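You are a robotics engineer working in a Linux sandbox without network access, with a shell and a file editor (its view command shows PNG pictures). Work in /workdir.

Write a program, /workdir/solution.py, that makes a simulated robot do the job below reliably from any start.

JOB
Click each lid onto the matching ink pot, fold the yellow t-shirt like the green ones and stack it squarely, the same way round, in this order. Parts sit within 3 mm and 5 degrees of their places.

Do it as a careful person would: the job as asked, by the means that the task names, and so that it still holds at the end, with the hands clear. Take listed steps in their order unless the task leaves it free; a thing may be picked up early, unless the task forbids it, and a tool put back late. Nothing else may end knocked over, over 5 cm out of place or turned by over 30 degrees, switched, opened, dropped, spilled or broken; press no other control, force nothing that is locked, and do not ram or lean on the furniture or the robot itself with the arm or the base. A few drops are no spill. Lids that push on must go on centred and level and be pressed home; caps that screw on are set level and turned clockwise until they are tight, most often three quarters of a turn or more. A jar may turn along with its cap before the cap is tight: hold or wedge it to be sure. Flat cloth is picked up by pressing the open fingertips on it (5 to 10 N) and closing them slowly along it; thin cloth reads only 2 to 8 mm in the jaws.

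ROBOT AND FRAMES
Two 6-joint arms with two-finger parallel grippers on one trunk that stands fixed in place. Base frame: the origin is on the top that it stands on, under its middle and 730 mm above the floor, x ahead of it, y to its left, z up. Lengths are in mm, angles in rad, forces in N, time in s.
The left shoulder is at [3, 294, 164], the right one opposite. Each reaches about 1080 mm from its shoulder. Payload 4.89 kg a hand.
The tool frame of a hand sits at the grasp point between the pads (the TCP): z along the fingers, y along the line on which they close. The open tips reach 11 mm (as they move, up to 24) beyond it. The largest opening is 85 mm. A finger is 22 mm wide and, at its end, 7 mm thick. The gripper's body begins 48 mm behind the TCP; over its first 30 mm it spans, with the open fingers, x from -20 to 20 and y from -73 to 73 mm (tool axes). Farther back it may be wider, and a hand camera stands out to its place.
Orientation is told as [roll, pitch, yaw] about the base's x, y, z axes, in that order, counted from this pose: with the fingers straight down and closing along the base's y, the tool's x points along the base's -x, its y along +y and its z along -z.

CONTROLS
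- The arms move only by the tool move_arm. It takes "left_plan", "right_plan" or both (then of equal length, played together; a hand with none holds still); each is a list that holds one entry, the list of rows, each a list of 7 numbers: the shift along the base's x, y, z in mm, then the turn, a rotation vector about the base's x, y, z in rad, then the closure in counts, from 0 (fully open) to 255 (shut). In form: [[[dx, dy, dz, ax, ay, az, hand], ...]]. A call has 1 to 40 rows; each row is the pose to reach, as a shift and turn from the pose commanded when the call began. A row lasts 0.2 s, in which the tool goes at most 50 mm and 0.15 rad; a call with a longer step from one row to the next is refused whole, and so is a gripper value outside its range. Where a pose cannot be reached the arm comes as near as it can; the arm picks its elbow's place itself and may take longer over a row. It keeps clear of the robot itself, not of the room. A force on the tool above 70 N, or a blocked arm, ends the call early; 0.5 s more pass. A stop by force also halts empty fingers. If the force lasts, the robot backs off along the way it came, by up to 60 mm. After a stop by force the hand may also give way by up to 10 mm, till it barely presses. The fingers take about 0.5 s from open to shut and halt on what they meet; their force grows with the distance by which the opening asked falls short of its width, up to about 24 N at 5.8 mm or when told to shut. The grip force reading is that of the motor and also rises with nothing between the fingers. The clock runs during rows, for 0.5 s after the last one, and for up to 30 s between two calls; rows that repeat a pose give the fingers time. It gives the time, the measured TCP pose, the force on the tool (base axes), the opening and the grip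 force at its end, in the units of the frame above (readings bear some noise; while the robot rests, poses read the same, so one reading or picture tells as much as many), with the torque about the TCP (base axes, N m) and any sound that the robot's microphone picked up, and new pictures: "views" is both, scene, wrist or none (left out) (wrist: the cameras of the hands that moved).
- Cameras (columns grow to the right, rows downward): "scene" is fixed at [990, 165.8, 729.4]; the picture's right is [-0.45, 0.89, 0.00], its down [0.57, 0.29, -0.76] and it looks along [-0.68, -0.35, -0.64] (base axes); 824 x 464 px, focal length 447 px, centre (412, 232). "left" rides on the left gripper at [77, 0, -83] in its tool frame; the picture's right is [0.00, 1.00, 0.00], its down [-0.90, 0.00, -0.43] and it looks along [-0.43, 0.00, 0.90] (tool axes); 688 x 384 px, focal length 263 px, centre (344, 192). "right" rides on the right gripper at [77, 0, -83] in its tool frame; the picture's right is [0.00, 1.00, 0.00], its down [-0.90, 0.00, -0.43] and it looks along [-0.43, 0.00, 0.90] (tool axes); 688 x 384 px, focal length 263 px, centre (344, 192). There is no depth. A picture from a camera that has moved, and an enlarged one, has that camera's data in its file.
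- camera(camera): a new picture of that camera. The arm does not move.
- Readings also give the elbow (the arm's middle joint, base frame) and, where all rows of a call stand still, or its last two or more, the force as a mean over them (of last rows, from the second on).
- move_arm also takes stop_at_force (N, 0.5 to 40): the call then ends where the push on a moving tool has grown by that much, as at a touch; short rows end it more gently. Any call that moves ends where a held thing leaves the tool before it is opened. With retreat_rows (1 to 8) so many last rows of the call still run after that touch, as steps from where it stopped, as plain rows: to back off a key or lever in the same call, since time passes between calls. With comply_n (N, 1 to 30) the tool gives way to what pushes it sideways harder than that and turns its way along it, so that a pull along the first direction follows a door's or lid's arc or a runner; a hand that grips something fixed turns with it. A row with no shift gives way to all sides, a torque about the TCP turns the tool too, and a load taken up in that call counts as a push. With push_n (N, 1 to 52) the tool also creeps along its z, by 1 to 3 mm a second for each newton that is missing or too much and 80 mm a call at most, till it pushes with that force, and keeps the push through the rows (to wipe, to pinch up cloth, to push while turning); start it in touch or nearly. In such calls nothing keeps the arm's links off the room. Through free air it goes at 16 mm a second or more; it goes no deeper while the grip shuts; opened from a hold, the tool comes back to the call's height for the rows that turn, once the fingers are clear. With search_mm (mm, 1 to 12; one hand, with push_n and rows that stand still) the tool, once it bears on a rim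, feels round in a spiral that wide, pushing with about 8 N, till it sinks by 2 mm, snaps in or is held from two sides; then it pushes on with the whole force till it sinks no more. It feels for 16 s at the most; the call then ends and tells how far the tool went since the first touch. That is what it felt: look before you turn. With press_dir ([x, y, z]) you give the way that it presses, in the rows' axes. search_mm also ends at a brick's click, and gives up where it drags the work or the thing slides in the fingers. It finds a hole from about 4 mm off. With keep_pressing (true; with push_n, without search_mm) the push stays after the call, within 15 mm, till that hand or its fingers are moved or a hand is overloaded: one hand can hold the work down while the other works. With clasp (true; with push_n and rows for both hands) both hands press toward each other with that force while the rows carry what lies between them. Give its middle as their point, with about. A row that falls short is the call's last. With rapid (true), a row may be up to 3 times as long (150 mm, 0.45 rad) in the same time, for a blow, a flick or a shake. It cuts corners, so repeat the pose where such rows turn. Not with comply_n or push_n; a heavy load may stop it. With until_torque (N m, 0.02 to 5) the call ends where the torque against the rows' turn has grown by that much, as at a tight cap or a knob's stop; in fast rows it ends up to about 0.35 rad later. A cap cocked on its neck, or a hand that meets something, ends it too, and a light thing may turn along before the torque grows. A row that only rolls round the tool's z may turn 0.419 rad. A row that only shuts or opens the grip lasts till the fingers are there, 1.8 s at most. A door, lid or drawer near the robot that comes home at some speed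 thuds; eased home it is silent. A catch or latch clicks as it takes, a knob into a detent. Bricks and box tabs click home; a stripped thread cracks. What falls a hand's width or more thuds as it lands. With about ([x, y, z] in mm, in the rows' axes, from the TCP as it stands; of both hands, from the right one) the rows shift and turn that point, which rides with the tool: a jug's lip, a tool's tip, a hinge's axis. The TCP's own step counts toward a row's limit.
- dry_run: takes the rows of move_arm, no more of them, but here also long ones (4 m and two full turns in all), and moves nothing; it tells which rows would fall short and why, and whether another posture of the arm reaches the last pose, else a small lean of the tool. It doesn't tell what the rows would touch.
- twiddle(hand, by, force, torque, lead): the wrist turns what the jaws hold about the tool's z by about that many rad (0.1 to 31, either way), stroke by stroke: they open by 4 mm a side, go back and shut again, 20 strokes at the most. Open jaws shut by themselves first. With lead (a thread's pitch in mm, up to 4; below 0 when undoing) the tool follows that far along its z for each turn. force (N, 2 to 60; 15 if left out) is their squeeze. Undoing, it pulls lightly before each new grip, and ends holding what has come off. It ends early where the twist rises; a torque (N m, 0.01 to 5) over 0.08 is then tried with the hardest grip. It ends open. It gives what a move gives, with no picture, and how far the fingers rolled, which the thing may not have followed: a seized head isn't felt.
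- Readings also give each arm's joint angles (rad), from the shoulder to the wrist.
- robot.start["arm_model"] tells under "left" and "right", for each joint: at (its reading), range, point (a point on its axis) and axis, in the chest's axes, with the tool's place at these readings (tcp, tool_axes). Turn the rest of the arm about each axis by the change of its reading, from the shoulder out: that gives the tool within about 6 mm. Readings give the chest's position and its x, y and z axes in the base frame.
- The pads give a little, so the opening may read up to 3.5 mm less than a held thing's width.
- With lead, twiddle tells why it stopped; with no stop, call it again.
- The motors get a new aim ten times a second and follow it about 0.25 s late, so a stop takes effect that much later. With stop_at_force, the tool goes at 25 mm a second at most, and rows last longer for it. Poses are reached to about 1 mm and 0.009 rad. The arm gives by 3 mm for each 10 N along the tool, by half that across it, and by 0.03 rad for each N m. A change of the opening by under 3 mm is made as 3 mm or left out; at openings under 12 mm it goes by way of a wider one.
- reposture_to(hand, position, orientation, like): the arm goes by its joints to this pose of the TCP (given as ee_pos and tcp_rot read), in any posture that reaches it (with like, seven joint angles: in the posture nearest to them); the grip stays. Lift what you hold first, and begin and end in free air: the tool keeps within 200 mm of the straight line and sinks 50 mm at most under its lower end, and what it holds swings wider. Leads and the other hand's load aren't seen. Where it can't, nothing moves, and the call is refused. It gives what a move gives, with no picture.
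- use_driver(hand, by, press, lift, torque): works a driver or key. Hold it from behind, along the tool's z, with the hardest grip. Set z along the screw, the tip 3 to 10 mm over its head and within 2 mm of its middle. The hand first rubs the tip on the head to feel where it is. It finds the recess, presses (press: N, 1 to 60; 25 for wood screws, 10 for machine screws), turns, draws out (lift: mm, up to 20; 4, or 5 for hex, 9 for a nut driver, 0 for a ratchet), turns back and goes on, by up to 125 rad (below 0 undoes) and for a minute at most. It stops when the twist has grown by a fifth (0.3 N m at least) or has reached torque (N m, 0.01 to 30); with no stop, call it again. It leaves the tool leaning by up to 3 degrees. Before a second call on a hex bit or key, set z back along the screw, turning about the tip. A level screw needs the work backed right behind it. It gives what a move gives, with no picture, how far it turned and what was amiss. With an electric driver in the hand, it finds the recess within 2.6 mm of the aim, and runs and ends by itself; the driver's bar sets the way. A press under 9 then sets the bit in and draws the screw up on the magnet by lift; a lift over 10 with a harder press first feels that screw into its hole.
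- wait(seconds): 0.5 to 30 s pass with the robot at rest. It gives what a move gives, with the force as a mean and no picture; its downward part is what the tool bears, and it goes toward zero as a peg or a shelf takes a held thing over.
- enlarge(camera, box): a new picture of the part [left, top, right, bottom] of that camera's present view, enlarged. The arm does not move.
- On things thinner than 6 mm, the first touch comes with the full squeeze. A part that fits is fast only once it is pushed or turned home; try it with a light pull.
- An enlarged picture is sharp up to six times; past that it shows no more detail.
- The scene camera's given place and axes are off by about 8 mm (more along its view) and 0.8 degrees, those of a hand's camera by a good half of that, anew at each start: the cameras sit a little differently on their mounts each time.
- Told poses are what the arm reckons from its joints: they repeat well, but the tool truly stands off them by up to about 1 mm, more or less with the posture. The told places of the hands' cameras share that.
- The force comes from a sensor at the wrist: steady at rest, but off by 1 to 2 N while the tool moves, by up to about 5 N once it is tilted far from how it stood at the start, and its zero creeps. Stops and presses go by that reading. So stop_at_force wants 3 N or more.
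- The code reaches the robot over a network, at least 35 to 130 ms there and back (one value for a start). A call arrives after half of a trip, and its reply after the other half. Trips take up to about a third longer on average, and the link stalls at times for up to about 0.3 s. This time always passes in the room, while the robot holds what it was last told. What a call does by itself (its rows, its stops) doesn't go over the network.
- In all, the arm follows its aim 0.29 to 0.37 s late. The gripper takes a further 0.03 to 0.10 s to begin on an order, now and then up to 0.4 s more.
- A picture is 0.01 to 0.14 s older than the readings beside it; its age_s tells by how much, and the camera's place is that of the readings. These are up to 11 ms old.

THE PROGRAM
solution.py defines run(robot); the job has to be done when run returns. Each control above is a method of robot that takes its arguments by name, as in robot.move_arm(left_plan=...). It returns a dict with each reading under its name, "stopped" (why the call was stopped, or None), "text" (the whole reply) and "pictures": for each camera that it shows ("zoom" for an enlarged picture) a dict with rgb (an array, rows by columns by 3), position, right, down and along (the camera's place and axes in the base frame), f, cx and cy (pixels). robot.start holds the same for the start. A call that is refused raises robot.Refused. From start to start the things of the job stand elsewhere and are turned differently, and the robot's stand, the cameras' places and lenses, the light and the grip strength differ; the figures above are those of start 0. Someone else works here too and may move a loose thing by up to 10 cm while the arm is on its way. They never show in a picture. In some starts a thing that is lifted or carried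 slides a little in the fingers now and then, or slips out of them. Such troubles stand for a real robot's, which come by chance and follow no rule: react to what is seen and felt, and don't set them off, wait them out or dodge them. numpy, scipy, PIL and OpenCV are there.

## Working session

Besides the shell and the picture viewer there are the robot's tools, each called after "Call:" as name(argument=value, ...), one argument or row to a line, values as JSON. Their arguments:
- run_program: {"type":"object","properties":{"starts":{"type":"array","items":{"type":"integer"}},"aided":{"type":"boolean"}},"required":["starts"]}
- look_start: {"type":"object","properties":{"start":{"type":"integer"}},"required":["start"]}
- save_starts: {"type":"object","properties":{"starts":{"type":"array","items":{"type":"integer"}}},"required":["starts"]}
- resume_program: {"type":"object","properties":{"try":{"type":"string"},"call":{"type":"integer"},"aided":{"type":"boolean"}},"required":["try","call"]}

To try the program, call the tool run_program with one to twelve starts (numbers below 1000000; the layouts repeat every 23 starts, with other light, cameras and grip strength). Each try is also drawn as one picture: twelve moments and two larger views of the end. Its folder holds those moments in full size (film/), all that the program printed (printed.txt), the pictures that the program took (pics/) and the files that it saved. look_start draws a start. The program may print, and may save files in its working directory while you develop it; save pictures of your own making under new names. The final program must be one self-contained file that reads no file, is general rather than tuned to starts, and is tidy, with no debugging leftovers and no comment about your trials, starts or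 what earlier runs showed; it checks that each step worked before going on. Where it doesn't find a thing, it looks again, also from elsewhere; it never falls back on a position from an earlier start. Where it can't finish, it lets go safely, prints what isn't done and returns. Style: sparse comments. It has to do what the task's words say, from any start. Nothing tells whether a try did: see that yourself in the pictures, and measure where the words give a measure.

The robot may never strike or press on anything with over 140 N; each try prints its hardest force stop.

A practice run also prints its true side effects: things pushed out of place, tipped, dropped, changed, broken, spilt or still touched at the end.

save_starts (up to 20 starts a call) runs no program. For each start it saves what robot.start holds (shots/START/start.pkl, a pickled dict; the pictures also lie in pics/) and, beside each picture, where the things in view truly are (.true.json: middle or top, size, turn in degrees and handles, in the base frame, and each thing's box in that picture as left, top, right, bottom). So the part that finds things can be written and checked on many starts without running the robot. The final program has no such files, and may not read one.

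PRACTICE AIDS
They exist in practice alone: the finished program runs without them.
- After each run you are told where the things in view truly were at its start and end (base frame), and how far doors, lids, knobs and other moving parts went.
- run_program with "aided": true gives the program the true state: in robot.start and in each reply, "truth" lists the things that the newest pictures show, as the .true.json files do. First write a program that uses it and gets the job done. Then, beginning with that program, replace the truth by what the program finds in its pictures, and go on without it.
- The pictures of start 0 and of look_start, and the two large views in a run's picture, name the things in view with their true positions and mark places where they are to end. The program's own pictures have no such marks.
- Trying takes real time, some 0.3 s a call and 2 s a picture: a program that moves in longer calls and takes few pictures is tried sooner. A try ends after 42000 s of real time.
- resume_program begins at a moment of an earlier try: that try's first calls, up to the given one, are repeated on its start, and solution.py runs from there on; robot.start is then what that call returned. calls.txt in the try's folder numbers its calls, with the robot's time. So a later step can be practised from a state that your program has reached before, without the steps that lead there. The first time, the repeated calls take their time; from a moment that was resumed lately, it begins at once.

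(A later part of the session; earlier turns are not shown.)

```bash
cd /workdir && cat src/d_see.py
```

```text
# ---------------------------------------------------------------- seeing cloth

CELL = 2.0


def read(grid, image, points):
    """The values, at some points, of a map that lies on a level grid."""
    cells = np.moveaxis((np.asarray(points)[..., :2] - grid[0, 0, :2]) / CELL, -1, 0)
    return ndimage.map_coordinates(image, cells.reshape(2, -1), order=1, mode="nearest").reshape(cells.shape[1:])


class Patch:
    """A region of the table, as a mask over a level grid."""

    def __init__(self, mask, grid, rgb, seen):
        self.grid, self.rgb = grid, rgb
        self.mask = mask  # dev
        self.cut = CELL * (ndimage.binary_dilation(mask) & ~mask & ~ndimage.binary_erosion(seen)).sum()
        self.points = grid[mask]
        self.area = len(self.points) * CELL ** 2  # dev
        self.middle = self.points.mean(0)
        cells = max(cv2.findContours(mask.astype(np.uint8), cv2.RETR_EXTERNAL, cv2.CHAIN_APPROX_NONE)[0], key=len)[:, 0]
        self.outline = grid[cells[:, 1], cells[:, 0]]
        self.depths = CELL * (ndimage.distance_transform_edt(mask) - ndimage.distance_transform_edt(~mask))

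    def depth(self, points):
        """How far points lie inside the outline."""
        return read(self.grid, self.depths, points)

    def outward(self, point):
        return unit(at(point - self.points[norm((self.points - point)[:, :2]) < 40].mean(0), 0))

    def tips(self, radius=36.0):
        """The corners and lobes of the outline, as (tip, outward direction, how far it stands out)."""
        near = norm(self.outline[:, None] - self.points[None, ::3]) < radius
        inward = (near @ self.points[::3]) / near.sum(1)[:, None] - self.outline
        sharp = ndimage.gaussian_filter1d(0.5 - near.sum(1) * 3 * CELL ** 2 / (np.pi * radius ** 2), 2, mode="wrap")
        peaks = np.flatnonzero((sharp == ndimage.maximum_filter1d(sharp, 25, mode="wrap")) & (sharp > 0.09))
        return [(self.outline[k], -unit(inward[k]), sharp[k]) for k in peaks]


def likely_pairs(patch, tips, held):
    """Pairs of tips, first those that look like true corners and bring in one far from the edge that was held last."""
    def merit(pair):
        ends, span = np.array([tip[0] for tip in pair]), norm(pair[0][0] - pair[1][0])
        hem = 270 < span < 335 and np.abs(patch.depth(np.linspace(*ends, 12))).max() < 16
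        score = 300 * (pair[0][2] + pair[1][2]) + 80 * hem
        if held:
            score += 0.5 * np.abs((ends - held[0]) @ np.cross(Z, unit(held[0] - held[1]))).max()
            score += 60 * (norm(ends[:, None] - held).min() < 70)
        return score

    pairs = [pair for pair in combinations(tips, 2) if 200 < norm(pair[0][0] - pair[1][0]) < 490]
    return sorted(pairs, key=merit, reverse=True)


def blob(mask, seed, size=3):
    """The part of a mask that hangs together with a cell, without threads and holes."""
    labels = ndimage.label(cv2.morphologyEx(mask.astype(np.uint8), cv2.MORPH_OPEN, np.ones((size, size))))[0]
    return ndimage.binary_fill_holes((labels == labels[seed]) & (labels > 0))


def from_above(pic, middle, half, z):
    """A picture laid on a level grid: the grid, its colours, their logarithms, and where it is seen."""
    grid = plan_grid(middle, (half, half), CELL, z)
    pixels = project(pic, grid)
    rgb = sample(pic["rgb"], pixels)
    logs = np.moveaxis(np.log(cv2.GaussianBlur(rgb.astype(np.float32), None, 0.7) + 8), -1, 0)
    seen = inside(pic, pixels, 1)
    if "robot" in pic:
        seen &= sample(pic["robot"], pixels) == 0
    return grid, rgb, logs, seen


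def find_shirt(pic, middle, half=480, z=5.0, folded=False):
    """The yellow shirt in a picture, or None; when it is folded, its print may reach its edge."""
    grid, rgb, (r, g, b), seen = from_above(pic, middle, half, z)
    glare = np.minimum(0.56 + (rgb @ [0, 1, -0.78] - 116) / 70, 0.9)
    plain = g - b - 1.2 * np.maximum(np.abs(r - g - 0.11) - 0.04, 0)
    washed = glare - 4 * np.maximum(np.abs(r - g) - 0.05, 0)
    yellow = np.where(rgb[..., 0] > 246, glare, np.maximum(plain, washed)) * seen
    broad = cv2.GaussianBlur(np.clip(yellow, 0.25, 1), None, 9)
    seed = np.unravel_index(broad.argmax(), broad.shape)
    if broad[seed] < 0.53:
        return None
    mask = yellow > 0.66 * np.median(yellow[broad > 0.85 * broad[seed]])
    mask = blob(cv2.morphologyEx(mask.astype(np.uint8), cv2.MORPH_CLOSE, np.ones((3, 3))), seed)
    if folded:
        disc = cv2.getStructuringElement(cv2.MORPH_ELLIPSE, (41, 41))
        mask = blob(cv2.morphologyEx(mask.astype(np.uint8), cv2.MORPH_CLOSE, disc), seed)
    return Patch(mask, grid, rgb, seen) if mask.sum() * CELL ** 2 > 12000 else None


def rectangle(points):
    """The smallest rectangle round some points: its middle, the direction of its long side, its length and width."""
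    middle, size, angle = cv2.minAreaRect(points[:, :2].astype(np.float32))
    return at(middle, 0), np.radians(angle + 90 * (size[1] > size[0])), max(size), min(size)


def greenness(r, g, b):
    return cv2.medianBlur(np.minimum(g - r, 3 * (g - b) + 0.3).astype(np.float32), 5)


def find_mat(pic, middle=(480, -230), half=560):
    """The green cutting mat in a picture, or None."""
    grid, rgb, logs, seen = from_above(pic, middle, half, 0.0)
    green = greenness(*logs) * seen
    broad = cv2.GaussianBlur(np.clip(green, 0, 1), None, 25)
    seed = np.unravel_index(broad.argmax(), broad.shape)
    mask = blob(green > 0.55 * broad[seed], seed, 7)
    return Patch(mask, grid, rgb, seen) if broad[seed] > 0.11 and mask.sum() * CELL ** 2 > 90000 else None


def find_edges(pic, axes, near):
    """The far edges of the mat, which is about so far along some axes, and of the table: direction and distances."""
    best = (-1.0,)
    for skew in np.arange(-0.05, 0.051, 0.005):
        lie = Lie(axes.spot(0, near), axes.angle + skew)
        across, ahead = np.meshgrid(np.arange(-250, 251, 4.0), np.arange(-45, 126, 1.0))
        pixels = project(pic, lie.spot(across, ahead))
        seen = inside(pic, pixels, 2) & (sample(pic["robot"], pixels) == 0)
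        change = ndimage.gaussian_filter(np.log(sample(pic["rgb"], pixels) + 8.0), (1.5, 3, 0), (1, 0, 0))
        mat, step = ((np.minimum(x, 0.05) * seen).sum(1) / np.maximum(seen.sum(1), 30)
                     for x in (np.maximum(change[..., 0] - change[..., 1], 0), norm(change)))
        k = mat[:90].argmax()
        j = k + 11 + step[k + 11:k + 75].argmax()
        best = max(best, (mat[k] + step[j], lie.angle, near + ahead[k, 0], near + ahead[j, 0]))
    return best[1:]


def best_match(read, depth, step, middle, reach, angles):
    """How well a shape, given as the depth inside it on a grid, can fit a map, and the axes at the grid's middle."""
    inner, outer = (depth > 0) & (depth < 28), (depth < 0) & (depth > -28)
    weights = (inner / inner.sum() - outer / outer.sum()).astype(np.float32)
    (rows, columns), more = np.array(depth.shape) // 2, int(reach / step)
    down, across = step * np.mgrid[-rows - more:rows + more + 1, -columns - more:columns + more + 1]
    found = []
    for angle in angles:
        grid = Lie(middle, angle).spot(across, down)
        match = cv2.matchTemplate(read(grid).astype(np.float32), weights, cv2.TM_CCORR)
        row, column = np.unravel_index(match.argmax(), match.shape)
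        found.append((match.max(), Lie(grid[row + rows, column + columns], angle)))
    return max(found, key=lambda fit: fit[0])


def outside(across, down, width, length):
    """How far points lie outside an oblong about the origin."""
    u, v = np.abs(across) - width / 2, np.abs(down) - length / 2
    return np.hypot(np.maximum(u, 0), np.maximum(v, 0)) + np.minimum(np.maximum(u, v), 0)


class Pile:
    """The folded shirts, with axes from their middle toward their fold."""
    width, length, top = 186.0, 224.0, 42.0

    def __init__(self, lie):
        self.lie = lie

    def distance(self, points):
        return outside(*self.lie.local(points), self.width, self.length)

    def face(self, toward):
        """From its middle to the foot of the side that is pushed to slide it in a direction."""
        return 5 * Z - ((self.length if abs(toward @ self.lie.down) > 0.7 else self.width) / 2 + 6) * toward


def find_pile(pic, middle):
    """The pile of pale green shirts in a picture: how well it shows, from 0 to 1, and its axes."""
    grid, _, (r, g, b), seen = from_above(pic, middle, 400, Pile.top)
    colours = np.dstack([cv2.medianBlur(g - r, 3), cv2.medianBlur(r - b, 3)])
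    # the mat tells how warm the light is
    green = cv2.GaussianBlur(greenness(r, g, b) * seen, None, 6)
    warmth = np.median((r - b)[green >= np.percentile(green, 95)]) + 0.24
    own, lie = np.array([0.135 - 0.52 * warmth, 0.85 * warmth]), Lie(middle, 0.0)
    searches = (((0.11, 0.14), 6, 260, np.arange(30) * np.pi / 30),
                ((0.08, 0.1), 3, 60, np.arange(60) * np.pi / 60),
                ((0.08, 0.1), 1, 6, np.arange(-5, 6) * 0.008))
    for leeway, step, reach, turns in searches:
        like = np.where(seen, np.clip(2 - 1.5 * (np.abs(colours - own) / leeway).max(-1), 0, 1), 0.5)
        down, across = np.mgrid[-132:133:step, -120:121:step]
        depth = -outside(across, down - 7, 181, 206)
        fit, lie = best_match(partial(read, grid, like), depth, step, lie.neck, reach, lie.angle + turns)
        on = Pile(lie).distance(grid) < -20
        own = np.median(colours[on], 0)
        if ((colours[on][:, 0] > own[0] + 0.08) * lie.local(grid[on])[1]).sum() < 0:
            lie = Lie(lie.spot(0, 14), lie.angle + np.pi)
    return fit, lie


def extent(values, where, at_about):
    """The least and the greatest of the values that lie nearest to some line."""
    off = np.abs(where - at_about)
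    near = values[off < off.min() + 3]
    return near.min(), near.max()


def centred(cells, lie, rows):
    """Axes turned and shifted onto the middle line of some rows of cells, and the width of these."""
    across, down = lie.local(cells)
    sides = np.array([extent(across, down, row) for row in rows])
    slope, offset, *_ = theilslopes(sides.mean(1), rows, method="joint")
    return Lie(lie.spot(offset, 0.0), lie.angle + np.arctan(slope)), np.median(np.diff(sides)) + CELL


def box_of(patch, lie):
    """The axes at the upper end, the length and the width of an oblong that lies roughly along some axes."""
    cells = patch.points * [1, 1, 0]
    for _ in range(2):
        down = lie.local(cells)[1]
        lie, width = centred(cells, lie, np.linspace(down.min() + 45, down.max() - 35, 12))
    across, down = lie.local(patch.outline * [1, 1, 0])
    upper = down[np.abs(across) < 60].min() - CELL / 2
    lower = np.median(down[(np.abs(across) < 70) & (down > down.max() - 40)]) + CELL / 2
    return Lie(lie.spot(0, upper), lie.angle), lower - upper, width


def corners_of(patch, lie):
    """Across and down along some axes, the two lower corners of an oblong."""
    across, down = lie.local(patch.points * [1, 1, 0])
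    corners = {}
    for s in (1, -1):
        side, end = np.percentile(s * across, 99), down.max()
        for _ in range(2):
            end = np.median([extent(down, s * across, side - u)[1] for u in (10, 16, 22)])
            side = np.median([extent(s * across, down, end - u)[1] for u in (15, 25, 35)])
        corners[s] = (s * (side + CELL / 2), end + CELL / 2)
    return corners


def bulge_of(patch, lie):
    """What sticks out most at a long side of an oblong: by how much, its outermost point, and the way in."""
    lie, length, _ = box_of(patch, lie)
    across, down = lie.local(patch.points * [1, 1, 0])
    rows, found = np.arange(22, length - 20, 4.0), []
    for s in (1, -1):
        side = np.array([extent(s * across, down, row)[1] for row in rows]) + CELL / 2
        out = side - np.percentile(side, 35)
        k = ndimage.uniform_filter1d(out, 5).argmax()
        found.append((out.max(), lie.spot(s * side.max(), rows[k]), -s * lie.left))
    return max(found, key=lambda bulge: bulge[0])


SHAPE = np.array([(44, -8), (130, 32), (228, 115), (180, 185), (158, 172), (160, 435)], float)
CUFF, HEM = SHAPE[2], SHAPE[5]
NECK = np.array([(0, 13), (24, 10), (48, -8), (62, 3), (130, 36)], float)


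class Lie:
    """A shirt's own axes: across from its middle line, and down from its neck toward its hem."""

    def __init__(self, neck, angle):
        self.neck, self.angle, self.down, self.left = at(neck, 0), angle, level(angle), level(angle + np.pi / 2)

    def spot(self, across, down):
        return self.neck + np.multiply.outer(across, self.left) + np.multiply.outer(down, self.down)

    def local(self, points):
        return (points - self.neck) @ self.left, (points - self.neck) @ self.down


def neck_of(cells, lie):
    """Where neck and shoulders fit the upper edge of some cells, across and down, and how much of them is missing."""
    across, down = lie.local(cells)
    columns = np.arange(-170, 171, 4.0)
    edge = np.array([extent(down, across, u)[0] for u in columns])
    fits = []
    for middle in range(-50, 51, 2):
        near = np.abs(columns - middle) < 116
        rest = edge[near] - np.interp(np.abs(columns[near] - middle), *NECK.T)
        rest -= np.clip(np.polyfit(columns[near], rest, 1)[0], -0.1, 0.1) * (columns[near] - middle)
        top = np.median(rest)
        fits.append((np.abs(rest - top).mean(), middle, top, np.percentile(rest - top, 95)))
    return min(fits)[1:]


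def collar_of(shirt, lie):
    """The middle of the bowed seam at the collar's front, near the start of some axes; None if it does not show."""
    light = np.log(shirt.rgb[..., 1] + 8.0)
    seam = np.sqrt(np.clip(ndimage.grey_closing(light, 4) - light, 0, 0.15)) * (shirt.depths > 5)
    middles = lie.spot(*np.mgrid[-70:71:2.0, -20:51:2.0].reshape(2, -1))
    bow = np.array([level(lie.angle + a) for a in np.linspace(-1.15, 1.15, 40)])
    on, beside = (read(shirt.grid, seam, middles[:, None] + radius * bow) for radius in (54, 61))
    match = (on - beside).mean(1)
    say('collar', match.max())  # dev
    return middles[match.argmax()] if match.max() > 0.11 else None


def marks_of(shirt, lie):
    """On each side, the outermost points of a shirt's upper part and of its lower end."""
    edge = shirt.outline * [1, 1, 0]
    across, down = lie.local(edge)
    return ({s: edge[np.argmax(s * across - 0.25 * down - 999 * (down > 250))] for s in (1, -1)},
            {s: edge[np.argmax(s * across + down - 999 * (s * across > HEM[0] + 30))] for s in (1, -1)})


def yoke_of(shirt):
    """How well the shoulders with both sleeves fit an outline, and the shirt's axes by them."""
    down, across = np.mgrid[-48:209:4.0, -272:273:4.0]
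    shape = np.vstack([NECK[0], SHAPE, SHAPE[::-1] * [-1, 1]]).astype(np.float32)
    depth = np.vectorize(lambda *point: cv2.pointPolygonTest(shape, point, True))(across, down)
    angles = np.arange(72) * np.pi / 36
    fit, lie = best_match(lambda points: shirt.depth(points) > 0, depth, 4, shirt.middle, 220, angles)
    return fit, Lie(lie.spot(0, -80), lie.angle)


def trunk_of(shirt):
    """How well the hem with the sides above it fits an outline, and the shirt's axes by them."""
    across, up = np.meshgrid(np.arange(-196, 197, 4.0), np.arange(-36, 181, 4.0))
    depth = np.minimum(HEM[0] - 3 - np.abs(across), up)
    inner, outer = (depth > 2) & (depth < 30), depth < -6
    template = (inner / inner.sum() - outer / outer.sum()).astype(np.float32)
    x, y = np.meshgrid(np.arange(-360, 361, 4.0), np.arange(-360, 361, 4.0))
    found = []
    for angle in np.arange(90) * np.pi / 45:
        grid = Lie(shirt.middle, angle).spot(x, -y)
        match = cv2.matchTemplate((shirt.depth(grid) > 0).astype(np.float32), template, cv2.TM_CCORR)
        row, column = np.unravel_index(match.argmax(), match.shape)
        found.append((match.max(), Lie(grid[row + 9, column + 49] - HEM[1] * level(angle), angle)))
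    return max(found, key=lambda fit: fit[0])


class Body:
    """What an outline tells of the shirt: whether and where hem and cuffs show, and how much length is missing."""

    def __init__(self, shirt):
        fit, lie = trunk_of(shirt)
        cells = shirt.points * [1, 1, 0]
        self.shirt, self.short, self.rough = shirt, np.inf, np.inf
        self.fit = fit  # dev
        if fit > 0.76:
            lie = centred(cells, lie, np.linspace(235, 385, 10))[0]
            across, down = lie.local(cells)
            hem = np.median([extent(down, across, u)[1] for u in range(-125, 126, 50)])
            lie = Lie(lie.spot(0, hem - HEM[1]), lie.angle)
            middle, self.short, self.rough = neck_of(cells, lie)
            if self.flat():
                neck = lie.spot(middle, self.short)
                lie = Lie(neck, heading(lie.spot(0, HEM[1]) - neck))
        self.mark(lie, fit > 0.76)
        self.has_hem = fit > (0.86 if self.has_cuffs else 0.9 if self.rough < 7 else 0.945)
        if not (self.has_hem or self.has_cuffs):
            fit, lie = yoke_of(shirt)
            self.mark(lie, fit > 0.67)
        r, g, _ = np.log(shirt.rgb[shirt.depths > 8] + 8.0).T
        ink = (g - r > np.median(g - r) + 0.07) & (r < np.median(r) - 0.2)
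        self.shows_print = CELL ** 2 * ink.sum() >= 400
        self.print = CELL ** 2 * ink.sum()  # dev

    def mark(self, lie, sure):
        self.lie, (self.cuff, self.hem) = lie, marks_of(self.shirt, lie)
        self.wings = [s * lie.local(cuff)[0] for s, cuff in self.cuff.items()]
        self.has_cuffs = sure and min(self.wings) > 185

    def flat(self, lenience=6):
        return self.short < 21 + 3 * lenience and self.rough < 9 + lenience


FINGER = np.array([(215, 228), (254, 228), (254, 275), (225, 358), (180, 384),
                   (0, 384), (0, 365), (40, 332), (125, 315), (170, 270)])


def robot_pixels(arms, camera, pic):
    """The pixels of a camera's whole picture that show the robot."""
    mask = np.zeros(pic["rgb"].shape[:2], np.uint8)
    if camera in HANDS:
        cv2.fillPoly(mask, [FINGER.astype(np.int32), ([688, 0] + [-1, 1] * FINGER).astype(np.int32)], 1)
    bodies = [part(limbs(h, arms.angles(h))[2], slice(0, 7 if h == camera else None)) for h in HANDS]
    for first, second, radii in [(a[0], b[0], r) for a, b, r in bodies] + [MAST]:
        for a, b, radius in zip(first, second, radii):
            for centre in np.linspace(a, b, int(norm(b - a) / 15) + 2):
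                ray = unit(centre - pic["position"])
                u = unit(np.cross(ray, pic["right"] + 0.3 * pic["down"]))
                rim = centre + 1.1 * radius * (RING[::6, :2] @ [u, np.cross(ray, u)])
                if ((rim - pic["position"]) @ pic["along"]).min() > 15:
                    cv2.fillConvexPoly(mask, project(pic, rim).astype(np.int32), 1)
    return mask
```

```bash
cd /workdir && cat src/xdev.py src/x17.py src/dev.py; cat tmp/v3.py; ls runs/058_start217 | head -60; ls runs/058_start279 | head -70
```

```text
N = [0]
def devlook(self, pic, shirt):
    import sys
    names = [sys._getframe(k).f_code.co_name for k in (2, 3)]
    tag = {'by_cuffs': 'T', 'spread': 'spread', 'bundle': 'home' if names[1] == 'find_stack' else 'end' if self.stacked else 'half'}.get(names[0], 'side')
    N[0] += 1
    t = truth(self.arms.robot.last_camera, 'yellow')
    keep('v_%02d%s' % (N[0], tag), pic, t)
    self.last_truth = t and t[0]
    say('look', N[0], tag, 't=%.0f' % self.arms.last['time_s'], shirt and shirt.cut, t and {k: v for k, v in t[0].items() if k in ('own_corners', 'lies_open', 'neck', 'top_z')})
def devpeek(self, tag, spot, half=260):
    N[0] += 1
    peek(self.arms, '%02d%s' % (N[0], tag), spot, half)
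def devpile(self, fit, lie, pic):
    t = truth(self.arms.robot.last_camera, 'folded green')
    N[0] += 1
    keep('p_%02d' % N[0], pic, t)
    say('pile', round(fit, 2), lie.neck[:2], round(np.degrees(wrap(lie.angle)), 1), [(x['centre'][:2], x['yaw'] - 90) for x in t])
def devtruth(self, tag):
    r = self.arms.robot.camera(camera='scene')
    g, y = truth(r, 'folded green'), truth(r, 'yellow')
    if g and y:
        t = max(g, key=lambda x: x['centre'][2]); l = Lie(t['centre'], np.radians(t['yaw'] - 90))
        say('truth', tag, 'corners', np.array(l.local(np.array(y[0]['corners']))).T.round().tolist(), 'neck', np.array(l.local(np.array(y[0]['neck']))), 'top', y[0]['top_z'], [(x['centre'][:2], x['yaw'] - 90) for x in g])
CHEAT = False
def devpair(self, pair):
    t = getattr(self, 'last_truth', None)
    if t:
        oc = np.array(t['own_corners'])
        say('pair', [['hem0', 'hem1', 'cuff2', 'cuff3'][norm((oc - p[0])[:, :2]).argmin()] + ':%.0f' % norm((oc - p[0])[:, :2]).min() for p in pair], 'apart', round(norm(pair[0][0] - pair[1][0])))
    return pair
class Spy:
    def __init__(s, robot): s.r = robot; s.last_camera = {}
    def __getattr__(s, k): return getattr(s.r, k)
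    def camera(s, **k):
        s.last_camera = s.r.camera(**k); return s.last_camera

LIDS = True
def devtrouble():
    import traceback
    say(traceback.format_exc()[-600:])
import sys as _sys
COV = set()
def _line(code, n):
    if code.co_filename == _line.__code__.co_filename: COV.add(n)
    return _sys.monitoring.DISABLE
try:
    _sys.monitoring.use_tool_id(1, 'cov'); _sys.monitoring.register_callback(1, _sys.monitoring.events.LINE, _line); _sys.monitoring.set_events(1, _sys.monitoring.events.LINE)
except Exception as e:
    say('no coverage', e)
def devend(S):
    open('cov.txt', 'w').write(' '.join(map(str, sorted(COV))))
    if S.table and S.table.pile:
        devtruth(S, 'home')
        devpeek(S, 'end', S.table.pile.lie.neck + 50 * Z, 170)
    say('end t=%.0f' % S.arms.last['time_s'])

CAST = [(0.22, -0.04), (0.22, -0.01), (-0.17, 0.03)][start_no() % 3]
_picture = Arms.picture
def picture(self, camera, box=None):
    pic = _picture(self, camera, box)
    w, g = CAST
    x = pic['rgb'].astype(float)
    y = np.clip(x * np.exp([w / 2, g, -w / 2]), 0, 255)
    k = np.clip((x - 235) / 20, 0, 1)
    return {**pic, 'rgb': np.maximum(y, y * (1 - k) + k * x).astype(np.uint8)}
Arms.picture = picture
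SPREADING_TRIES = 9
FOLDING_TRIES = 1


import time, pickle, os
T0 = time.time()
LOG = open('log.txt', 'w')
def say(*a):
    print('[%.0f]' % (time.time() - T0), *a, file=LOG, flush=True)
def keep(name, pic, extra=None):
    pickle.dump((pic, extra), open(name + '.pkl', 'wb'))
def snap(name, pic):
    return
    cv2.imwrite(name + '.png', pic['rgb'][..., ::-1])
def truth(reply, name):
    return [x for x in reply.get('truth') or [] if name in x['name']]
def start_no():
    return int(os.getcwd().split('start')[-1].split('_')[0])
def odd(r):
    return [l[:150] for l in r['text'].split('\n') if not any(k in l for k in ('_ee_pos', '_rot', '_force', '_torque', '_width', 'joint angles', 'joints allow', 'elbow:', 'chest', 'time_s', 'mean force'))]
np.set_printoptions(precision=1, suppress=True, linewidth=200)
def _truth(self, name):
    r = self.robot.camera(camera='scene') if self.robot.start.get('truth') else {}
    t = truth(r, name)
    return t[0] if t else None
def _err(self, colour, top, normal):
    t = _truth(self, colour + ' pot lid')
    return t and (top - 5.5 * normal - t['centre'], t['tilt'])
def _perr(self, k, rim):
    t = _truth(self, 'ink pot strip')
    return t and (rim - t['centre'] - 52 * (k - 2) * level(np.radians(t['yaw'] - 90)), t['tilt'])
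Arms.err, Arms.perr = _err, _perr
def snap2(name, pic):
    cv2.imwrite(name + '.png', pic['rgb'][..., ::-1])
def ytruth(A, tag=''):
    r = A.robot.camera(camera='scene')
    snap2('s_' + tag, r['pictures']['scene'])
    t = truth(r, 'yellow')
    if t:
        t = t[0]
        say('truth', tag, 't=%.0f' % A.last['time_s'], {k: v for k, v in t.items() if k in ('own_corners', 'lies_open', 'neck', 'top_z', 'size', 'yaw')})
        return t
def look(A, tag, spot, distance=570, hands=HANDS, z=5.0, radius=230):
    hand = A.view(at(spot, 0), distance, hands, radius=radius)
    r = A.robot.camera(camera=hand)
    pic = corrected(r['pictures'][hand], A.mount[hand])
    pic['robot'] = robot_pixels(A, hand, pic)
    t = truth(r, 'yellow')
    keep('v_' + tag, pic, t)
    say('look', tag, hand, 't=%.0f' % A.last['time_s'], t and {k: v for k, v in t[0].items() if k in ('own_corners', 'lies_open', 'neck', 'top_z')})
    return find_shirt(pic, spot, z=z), t and t[0]
def peek(A, tag, spot, half=260):
    pic = A.robot.camera(camera='scene')['pictures']['scene']
    pic = corrected(pic, np.zeros(8)); spot = np.array(spot, float)
    size = np.clip(pic['f'] * half / ((spot - pic['position']) @ pic['along']), 40, 230) * np.array([824 / 464, 1])
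    m = np.clip(project(pic, spot), size, [824, 464] - size)
    snap2('z_' + tag, A.robot.enlarge(camera='scene', box=[int(v) for v in (*(m - size), *(m + size))])['pictures']['zoom'])
from v2 import *
ims=[]
for f in sys.argv[1:]:
    f='../runs/'+f+'.pkl'
    pic,t=loadpk(f)
    kind=re.sub(r'.*v_\d*','',f)[:-4]
    z=57 if t['centre'][2]>40 and kind in ('home','end','stack','laid') else 5
    fo=kind in ('home','end','stack','laid')
    A=find_shirt(pic,t['centre'],half=380,z=z,folded=fo); B=new_find(pic,t['centre'],half=380,z=z,folded=fo)
    im=np.ascontiguousarray(B.rgb[...,::-1]).astype(np.uint8)
    for P,c in ((A,(0,0,255)),(B,(255,0,0))):
        cv2.drawContours(im,cv2.findContours(P.mask.astype(np.uint8),cv2.RETR_EXTERNAL,cv2.CHAIN_APPROX_NONE)[0],-1,c,1)
    cv2.putText(im,f[8:-4],(3,14),0,.45,(0,0,0),1)
    y=cv2.applyColorMap((np.clip(B.yellow,0,1)*255).astype(np.uint8),cv2.COLORMAP_JET)
    ims.append(np.hstack([im,y]))
while len(ims)%2: ims.append(0*ims[0])
cv2.imwrite('a.png',np.vstack([np.hstack(ims[i:i+2]) for i in range(0,len(ims),2)]))
calls.txt
cov.txt
film
film.png
log.txt
p_01.pkl
p_13.pkl
p_14.pkl
pics
printed.txt
solution.py
v_02spread.pkl
v_03spread.pkl
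v_05T.pkl
v_06T.pkl
v_07spread.pkl
v_08side.pkl
v_09side.pkl
v_10side.pkl
v_12half.pkl
v_16end.pkl
v_17end.pkl
v_18end.pkl
v_19home.pkl
v_20home.pkl
v_21home.pkl
v_22home.pkl
v_23home.pkl
v_24home.pkl
v_25home.pkl
v_26home.pkl
v_27home.pkl
v_28home.pkl
v_29home.pkl
v_30home.pkl
v_31home.pkl
v_32home.pkl
v_33home.pkl
z_04hang.png
z_11halfway.png
z_15carry.png
z_34end.png
calls.txt
cov.txt
film
film.png
log.txt
p_01.pkl
pics
printed.txt
solution.py
v_02spread.pkl
v_03spread.pkl
v_05T.pkl
v_06T.pkl
v_07spread.pkl
v_08side.pkl
v_09side.pkl
v_10side.pkl
v_11side.pkl
v_12side.pkl
v_13side.pkl
v_14side.pkl
v_15side.pkl
z_04hang.png
z_16end.png
```

```bash
cd /workdir && grep -v '^ready\|^collar' runs/058_start279/log.txt | cut -c1-220 | tail -70
```

```text
[924] ready 0.5550268365854079
[1107] pinch {'right': (array([1. , 0.3, 0. , 1. ]), array([ 248.7, -618.9,    6.8]), 4.3)} []
[1290] move True {'right': (array([ 378.8, -381.2,   11.6]), 4.0, array([ 0.1, -0.4,  1.6]))} []
[1360] look 3 spread t=328 0.0 {'top_z': 58.0, 'own_corners': [[161.0, -620.0, 2.0], [233.0, -537.0, 2.0], [373.0, -367.0, 10.0], [253.0, -642.0, 1.0]], 'lies_open': 0.3, 'neck': [341.0, -428.0, 23.0]}
[1361] body 0.66 [inf inf] 0.0 [146. 232.] 42792.0 [ 248.1 -401.2] 125
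[1361] ready inf
[1361] pair ['cuff2:23', 'cuff3:40'] apart 344
[1362] ready 16.796383404610012
[1752] pinch {'left': (array([1. , 0. , 0.3, 1. ]), array([ 381.5, -359.3,    2.2]), 7.3), 'right': (array([ 1. ,  0. , -0.3,  1. ]), array([ 262.3, -658.8,    3.3]), 5.9)} []
[1860] move True {'left': (array([322.1,  14.1, 356.6]), 6.9, array([-0.2,  1.4,  0.7])), 'right': (array([ 247.1, -286.8,  356.6]), 5.9, array([-0.4, -0.8, -0.3]))} []
[1946] move True {'left': (array([338.2,  80.4, 356.5]), 6.9, array([-0.4, -0.5,  0.9])), 'right': (array([ 231.6, -352.7,  357. ]), 5.9, array([ 0.1,  0.8, -0.5]))} []
[1946] span 446.0303144988974 447.0
[2013] move True {'left': (array([445.3,  52.3, 271.9]), 6.9, array([-0.3,  0.2,  1.2])), 'right': (array([ 337.9, -377.8,  271.6]), 5.9, array([ 0.1,  0.2, -0.1]))} []
[2120] move True {'left': (array([639.1,   4.1,  13.7]), 6.9, array([-0.3,  1.1,  2.2])), 'right': (array([ 532.5, -426.8,   13.5]), 5.9, array([ 0.4,  0.8, -0.3]))} []
[2178] look 5 T t=364 96.0 {'top_z': 32.0, 'own_corners': [[377.0, -348.0, 7.0], [418.0, -63.0, 2.0], [633.0, -44.0, -112.0], [529.0, -405.0, 2.0]], 'lies_open': 0.62, 'neck': [631.0, -202.0, 0.0]}
[2191] look 6 T t=375 0.0 {'top_z': 32.0, 'own_corners': [[377.0, -348.0, 7.0], [418.0, -63.0, 2.0], [633.0, -44.0, -112.0], [529.0, -405.0, 2.0]], 'lies_open': 0.62, 'neck': [631.0, -202.0, 0.0]}
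[2191] note T285,263,302
[2191] draw 242.45679277950921
[2193] ready 2.6902381686949077
[2351] pinch {'right': (array([1. , 0. , 0.6, 0.5]), array([ 396.6, -317.3,    2.3]), 4.0), 'left': (array([0. , 0. , 0.3, 0.5]), array([417.6, -77.5,   3.4]), 2.3)} []
[2444] move True {'right': (array([ 141.4, -263.9,    9.8]), 4.0, array([ 1.3,  0.9, -0.5])), 'left': (array([199.2, -27.1,  10.1]), 2.0, array([ 0. , -0.3,  1.1]))} []
[2477] look 7 spread t=404 0.0 {'top_z': 24.0, 'own_corners': [[113.0, -280.0, 3.0], [210.0, -18.0, 1.0], [530.0, -16.0, 13.0], [395.0, -426.0, 1.0]], 'lies_open': 0.92, 'neck': [546.0, -255.0, 13.0]}
[2478] body 0.98 [20.  7.] 0.0 [221. 235.] 135268.0 [ 553.3 -256.7] -16
[2501] note X-2
[2532] ready 1.511640455510916
[2717] pinch {'left': (array([1. , 0. , 0. , 0.5]), array([513.6, -34.5,   1.5]), 3.3), 'right': (array([0. , 0. , 0.3, 0.5]), array([207.1, -38.3,   1.5]), 3.3)} []
[2798] move True {'left': (array([ 451.3, -248.4,   12.9]), 3.3, array([-0.2,  0.2,  1.8])), 'right': (array([185.1, -89.4,  12.8]), 3.3, array([-0.2, -0.6,  0.2]))} []
[2854] look 8 side t=469 0.0 {'top_z': 34.0, 'own_corners': [[111.0, -277.0, 2.0], [190.0, -100.0, 15.0], [441.0, -279.0, 27.0], [387.0, -437.0, 1.0]], 'lies_open': 0.68, 'neck': [528.0, -282.0, 15.0]}
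[2956] ready 8.713536693391418
[3130] pinch {'right': (array([ 0. , -0.3, -0.6,  1. ]), array([ 363.7, -414.6,    2.4]), 2.3), 'left': (array([ 1. , -0.6, -0.3,  1. ]), array([ 226.7, -291. ,    4.1]), 0.0)} []
[3243] look 9 side t=541 0.0 {'top_z': 46.0, 'own_corners': [[261.0, -320.0, 2.0], [188.0, -133.0, 16.0], [433.0, -281.0, 23.0], [352.0, -441.0, 5.0]], 'lies_open': 0.55, 'neck': [526.0, -289.0, 17.0]}
[3243] ready 0.4552478918729512
[3286] pinch {'right': (array([0., 0., 0., 1.]), array([ 337.4, -406.7,    1.9]), 2.3)} []
[3359] move True {'right': (array([ 396.6, -200.6,   16.6]), 2.3, array([ 0.3,  1. , -0.8]))} []
[3398] look 10 side t=558 0.0 {'top_z': 46.0, 'own_corners': [[267.0, -317.0, 3.0], [188.0, -133.0, 16.0], [436.0, -274.0, 16.0], [411.0, -200.0, 31.0]], 'lies_open': 0.45, 'neck': [528.0, -291.0, 15.0]}
[3398] bulge 38.676169991988615 123.94971964855569 274.866193316686 170.54709931313414
[3398] ready 1.566579627889652
[3458] pinch {'right': (array([ 0. , -0.6,  0. ,  1. ]), array([ 259.4, -290.6,    7.5]), 3.3)} []
[3516] move True {'right': (array([ 290.6, -215.5,   18. ]), 3.3, array([ 0.4,  1.4, -0.8]))} []
[3554] look 11 side t=573 0.0 {'top_z': 46.0, 'own_corners': [[306.0, -222.0, 40.0], [189.0, -133.0, 17.0], [436.0, -274.0, 16.0], [410.0, -200.0, 31.0]], 'lies_open': 0.42, 'neck': [528.0, -291.0, 15.0]}
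[3554] bulge 15.997455188893753 99.99745518889375 229.75880029447373 161.31871703171316
[3555] ready 0.16236602272139877
[3704] pinch {'right': (array([0., 0., 0., 1.]), array([ 311.3, -275.7,    5.4]), 3.6)} []
[3748] move True {'right': (array([ 323.2, -241.4,   18.2]), 3.3, array([0.4, 0.8, 0.1]))} []
[3795] look 12 side t=592 0.0 {'top_z': 45.0, 'own_corners': [[291.0, -171.0, 45.0], [196.0, -120.0, 16.0], [434.0, -260.0, 16.0], [419.0, -181.0, 28.0]], 'lies_open': 0.39, 'neck': [524.0, -294.0, 2.0]}
[3795] bulge 0.972169624454466 -84.97216962445447 162.90128671890471 147.90582865486556
[3795] ready inf
[3795] strip 415.22343064737584 147.90582865486556 {1: (np.float64(82.424861959181), np.float64(361.5906812780469)), -1: (np.float64(-58.21222440304644), np.float64(349.9856877238436))}
[3803] ready 4.257575576837973
[3954] pinch {'right': (array([ 1. ,  0. , -0.3,  1. ]), array([ 216.4, -199.5,    1.1]), 3.3), 'left': (array([0. , 0.6, 0.6, 1. ]), array([ 277.6, -102.5,    5.2]), 0.0)} []
[3992] look 13 side t=633 0.0 {'top_z': 45.0, 'own_corners': [[284.0, -173.0, 45.0], [193.0, -126.0, 17.0], [434.0, -257.0, 15.0], [414.0, -179.0, 29.0]], 'lies_open': 0.4, 'neck': [526.0, -286.0, 2.0]}
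[3992] strip 408.91264331015435 160.89877351566636 {1: (np.float64(76.77750324832627), np.float64(340.7036080120512)), -1: (np.float64(-55.84517264164839), np.float64(360.28017516755403))}
[4007] ready 5.118644967828931
[4178] pinch {'right': (array([ 1. ,  0. , -0.3,  1. ]), array([ 235.4, -207.2,    2.8]), 4.3), 'left': (array([0. , 0.6, 0.6, 1. ]), array([ 260.8, -103.5,    5.4]), 0.0)} []
[4210] look 14 side t=681 0.0 {'top_z': 46.0, 'own_corners': [[277.0, -181.0, 46.0], [200.0, -138.0, 16.0], [434.0, -255.0, 15.0], [412.0, -178.0, 28.0]], 'lies_open': 0.39, 'neck': [526.0, -283.0, 2.0]}
[4210] strip 396.3604119082922 164.45883462468277 {1: (np.float64(76.30226374747645), np.float64(321.8356710152743)), -1: (np.float64(-44.475707233925604), np.float64(350.4701329264521))}
[4228] ready 5.174033713821434
[4381] pinch {'right': (array([ 1. ,  0. , -0.3,  1. ]), array([ 252.5, -213.6,    4.5]), 5.9), 'left': (array([1. , 0.8, 0.8, 1. ]), array([ 264.8, -116.4,    7. ]), 1.3)} []
[4460] move True {'right': (array([ 285.8, -221.4,  127.1]), 5.6, array([-0.8, -0.6, -0.8])), 'left': (array([ 313.1, -133.3,  130.1]), 0.7, array([0.1, 2.8, 0.7]))} []
[4560] look 15 side t=736 0.0 {'top_z': 54.0, 'own_corners': [[278.0, -206.0, 54.0], [214.0, -148.0, 18.0], [434.0, -256.0, 15.0], [415.0, -178.0, 28.0]], 'lies_open': 0.38, 'neck': [526.0, -283.0, 2.0]}
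[4560] strip 368.8892188879171 167.60342510311176 {1: (np.float64(98.00171342884441), np.float64(304.29944823933374)), -1: (np.float64(-75.75799327053315), np.float64(314.13757475917356))}
[4560] Traceback (most recent call last):
  File "solution.py", line 2519, in attempt
    step(*args)
    ~~~~^^^^^^^
  File "solution.py", line 2497, in put_away
    raise Unfinished("the shirt does not lie neatly folded on the pile")
<run_path>.Unfinished: the shirt does not lie neatly folded on the pile

[4562] end t=736
```

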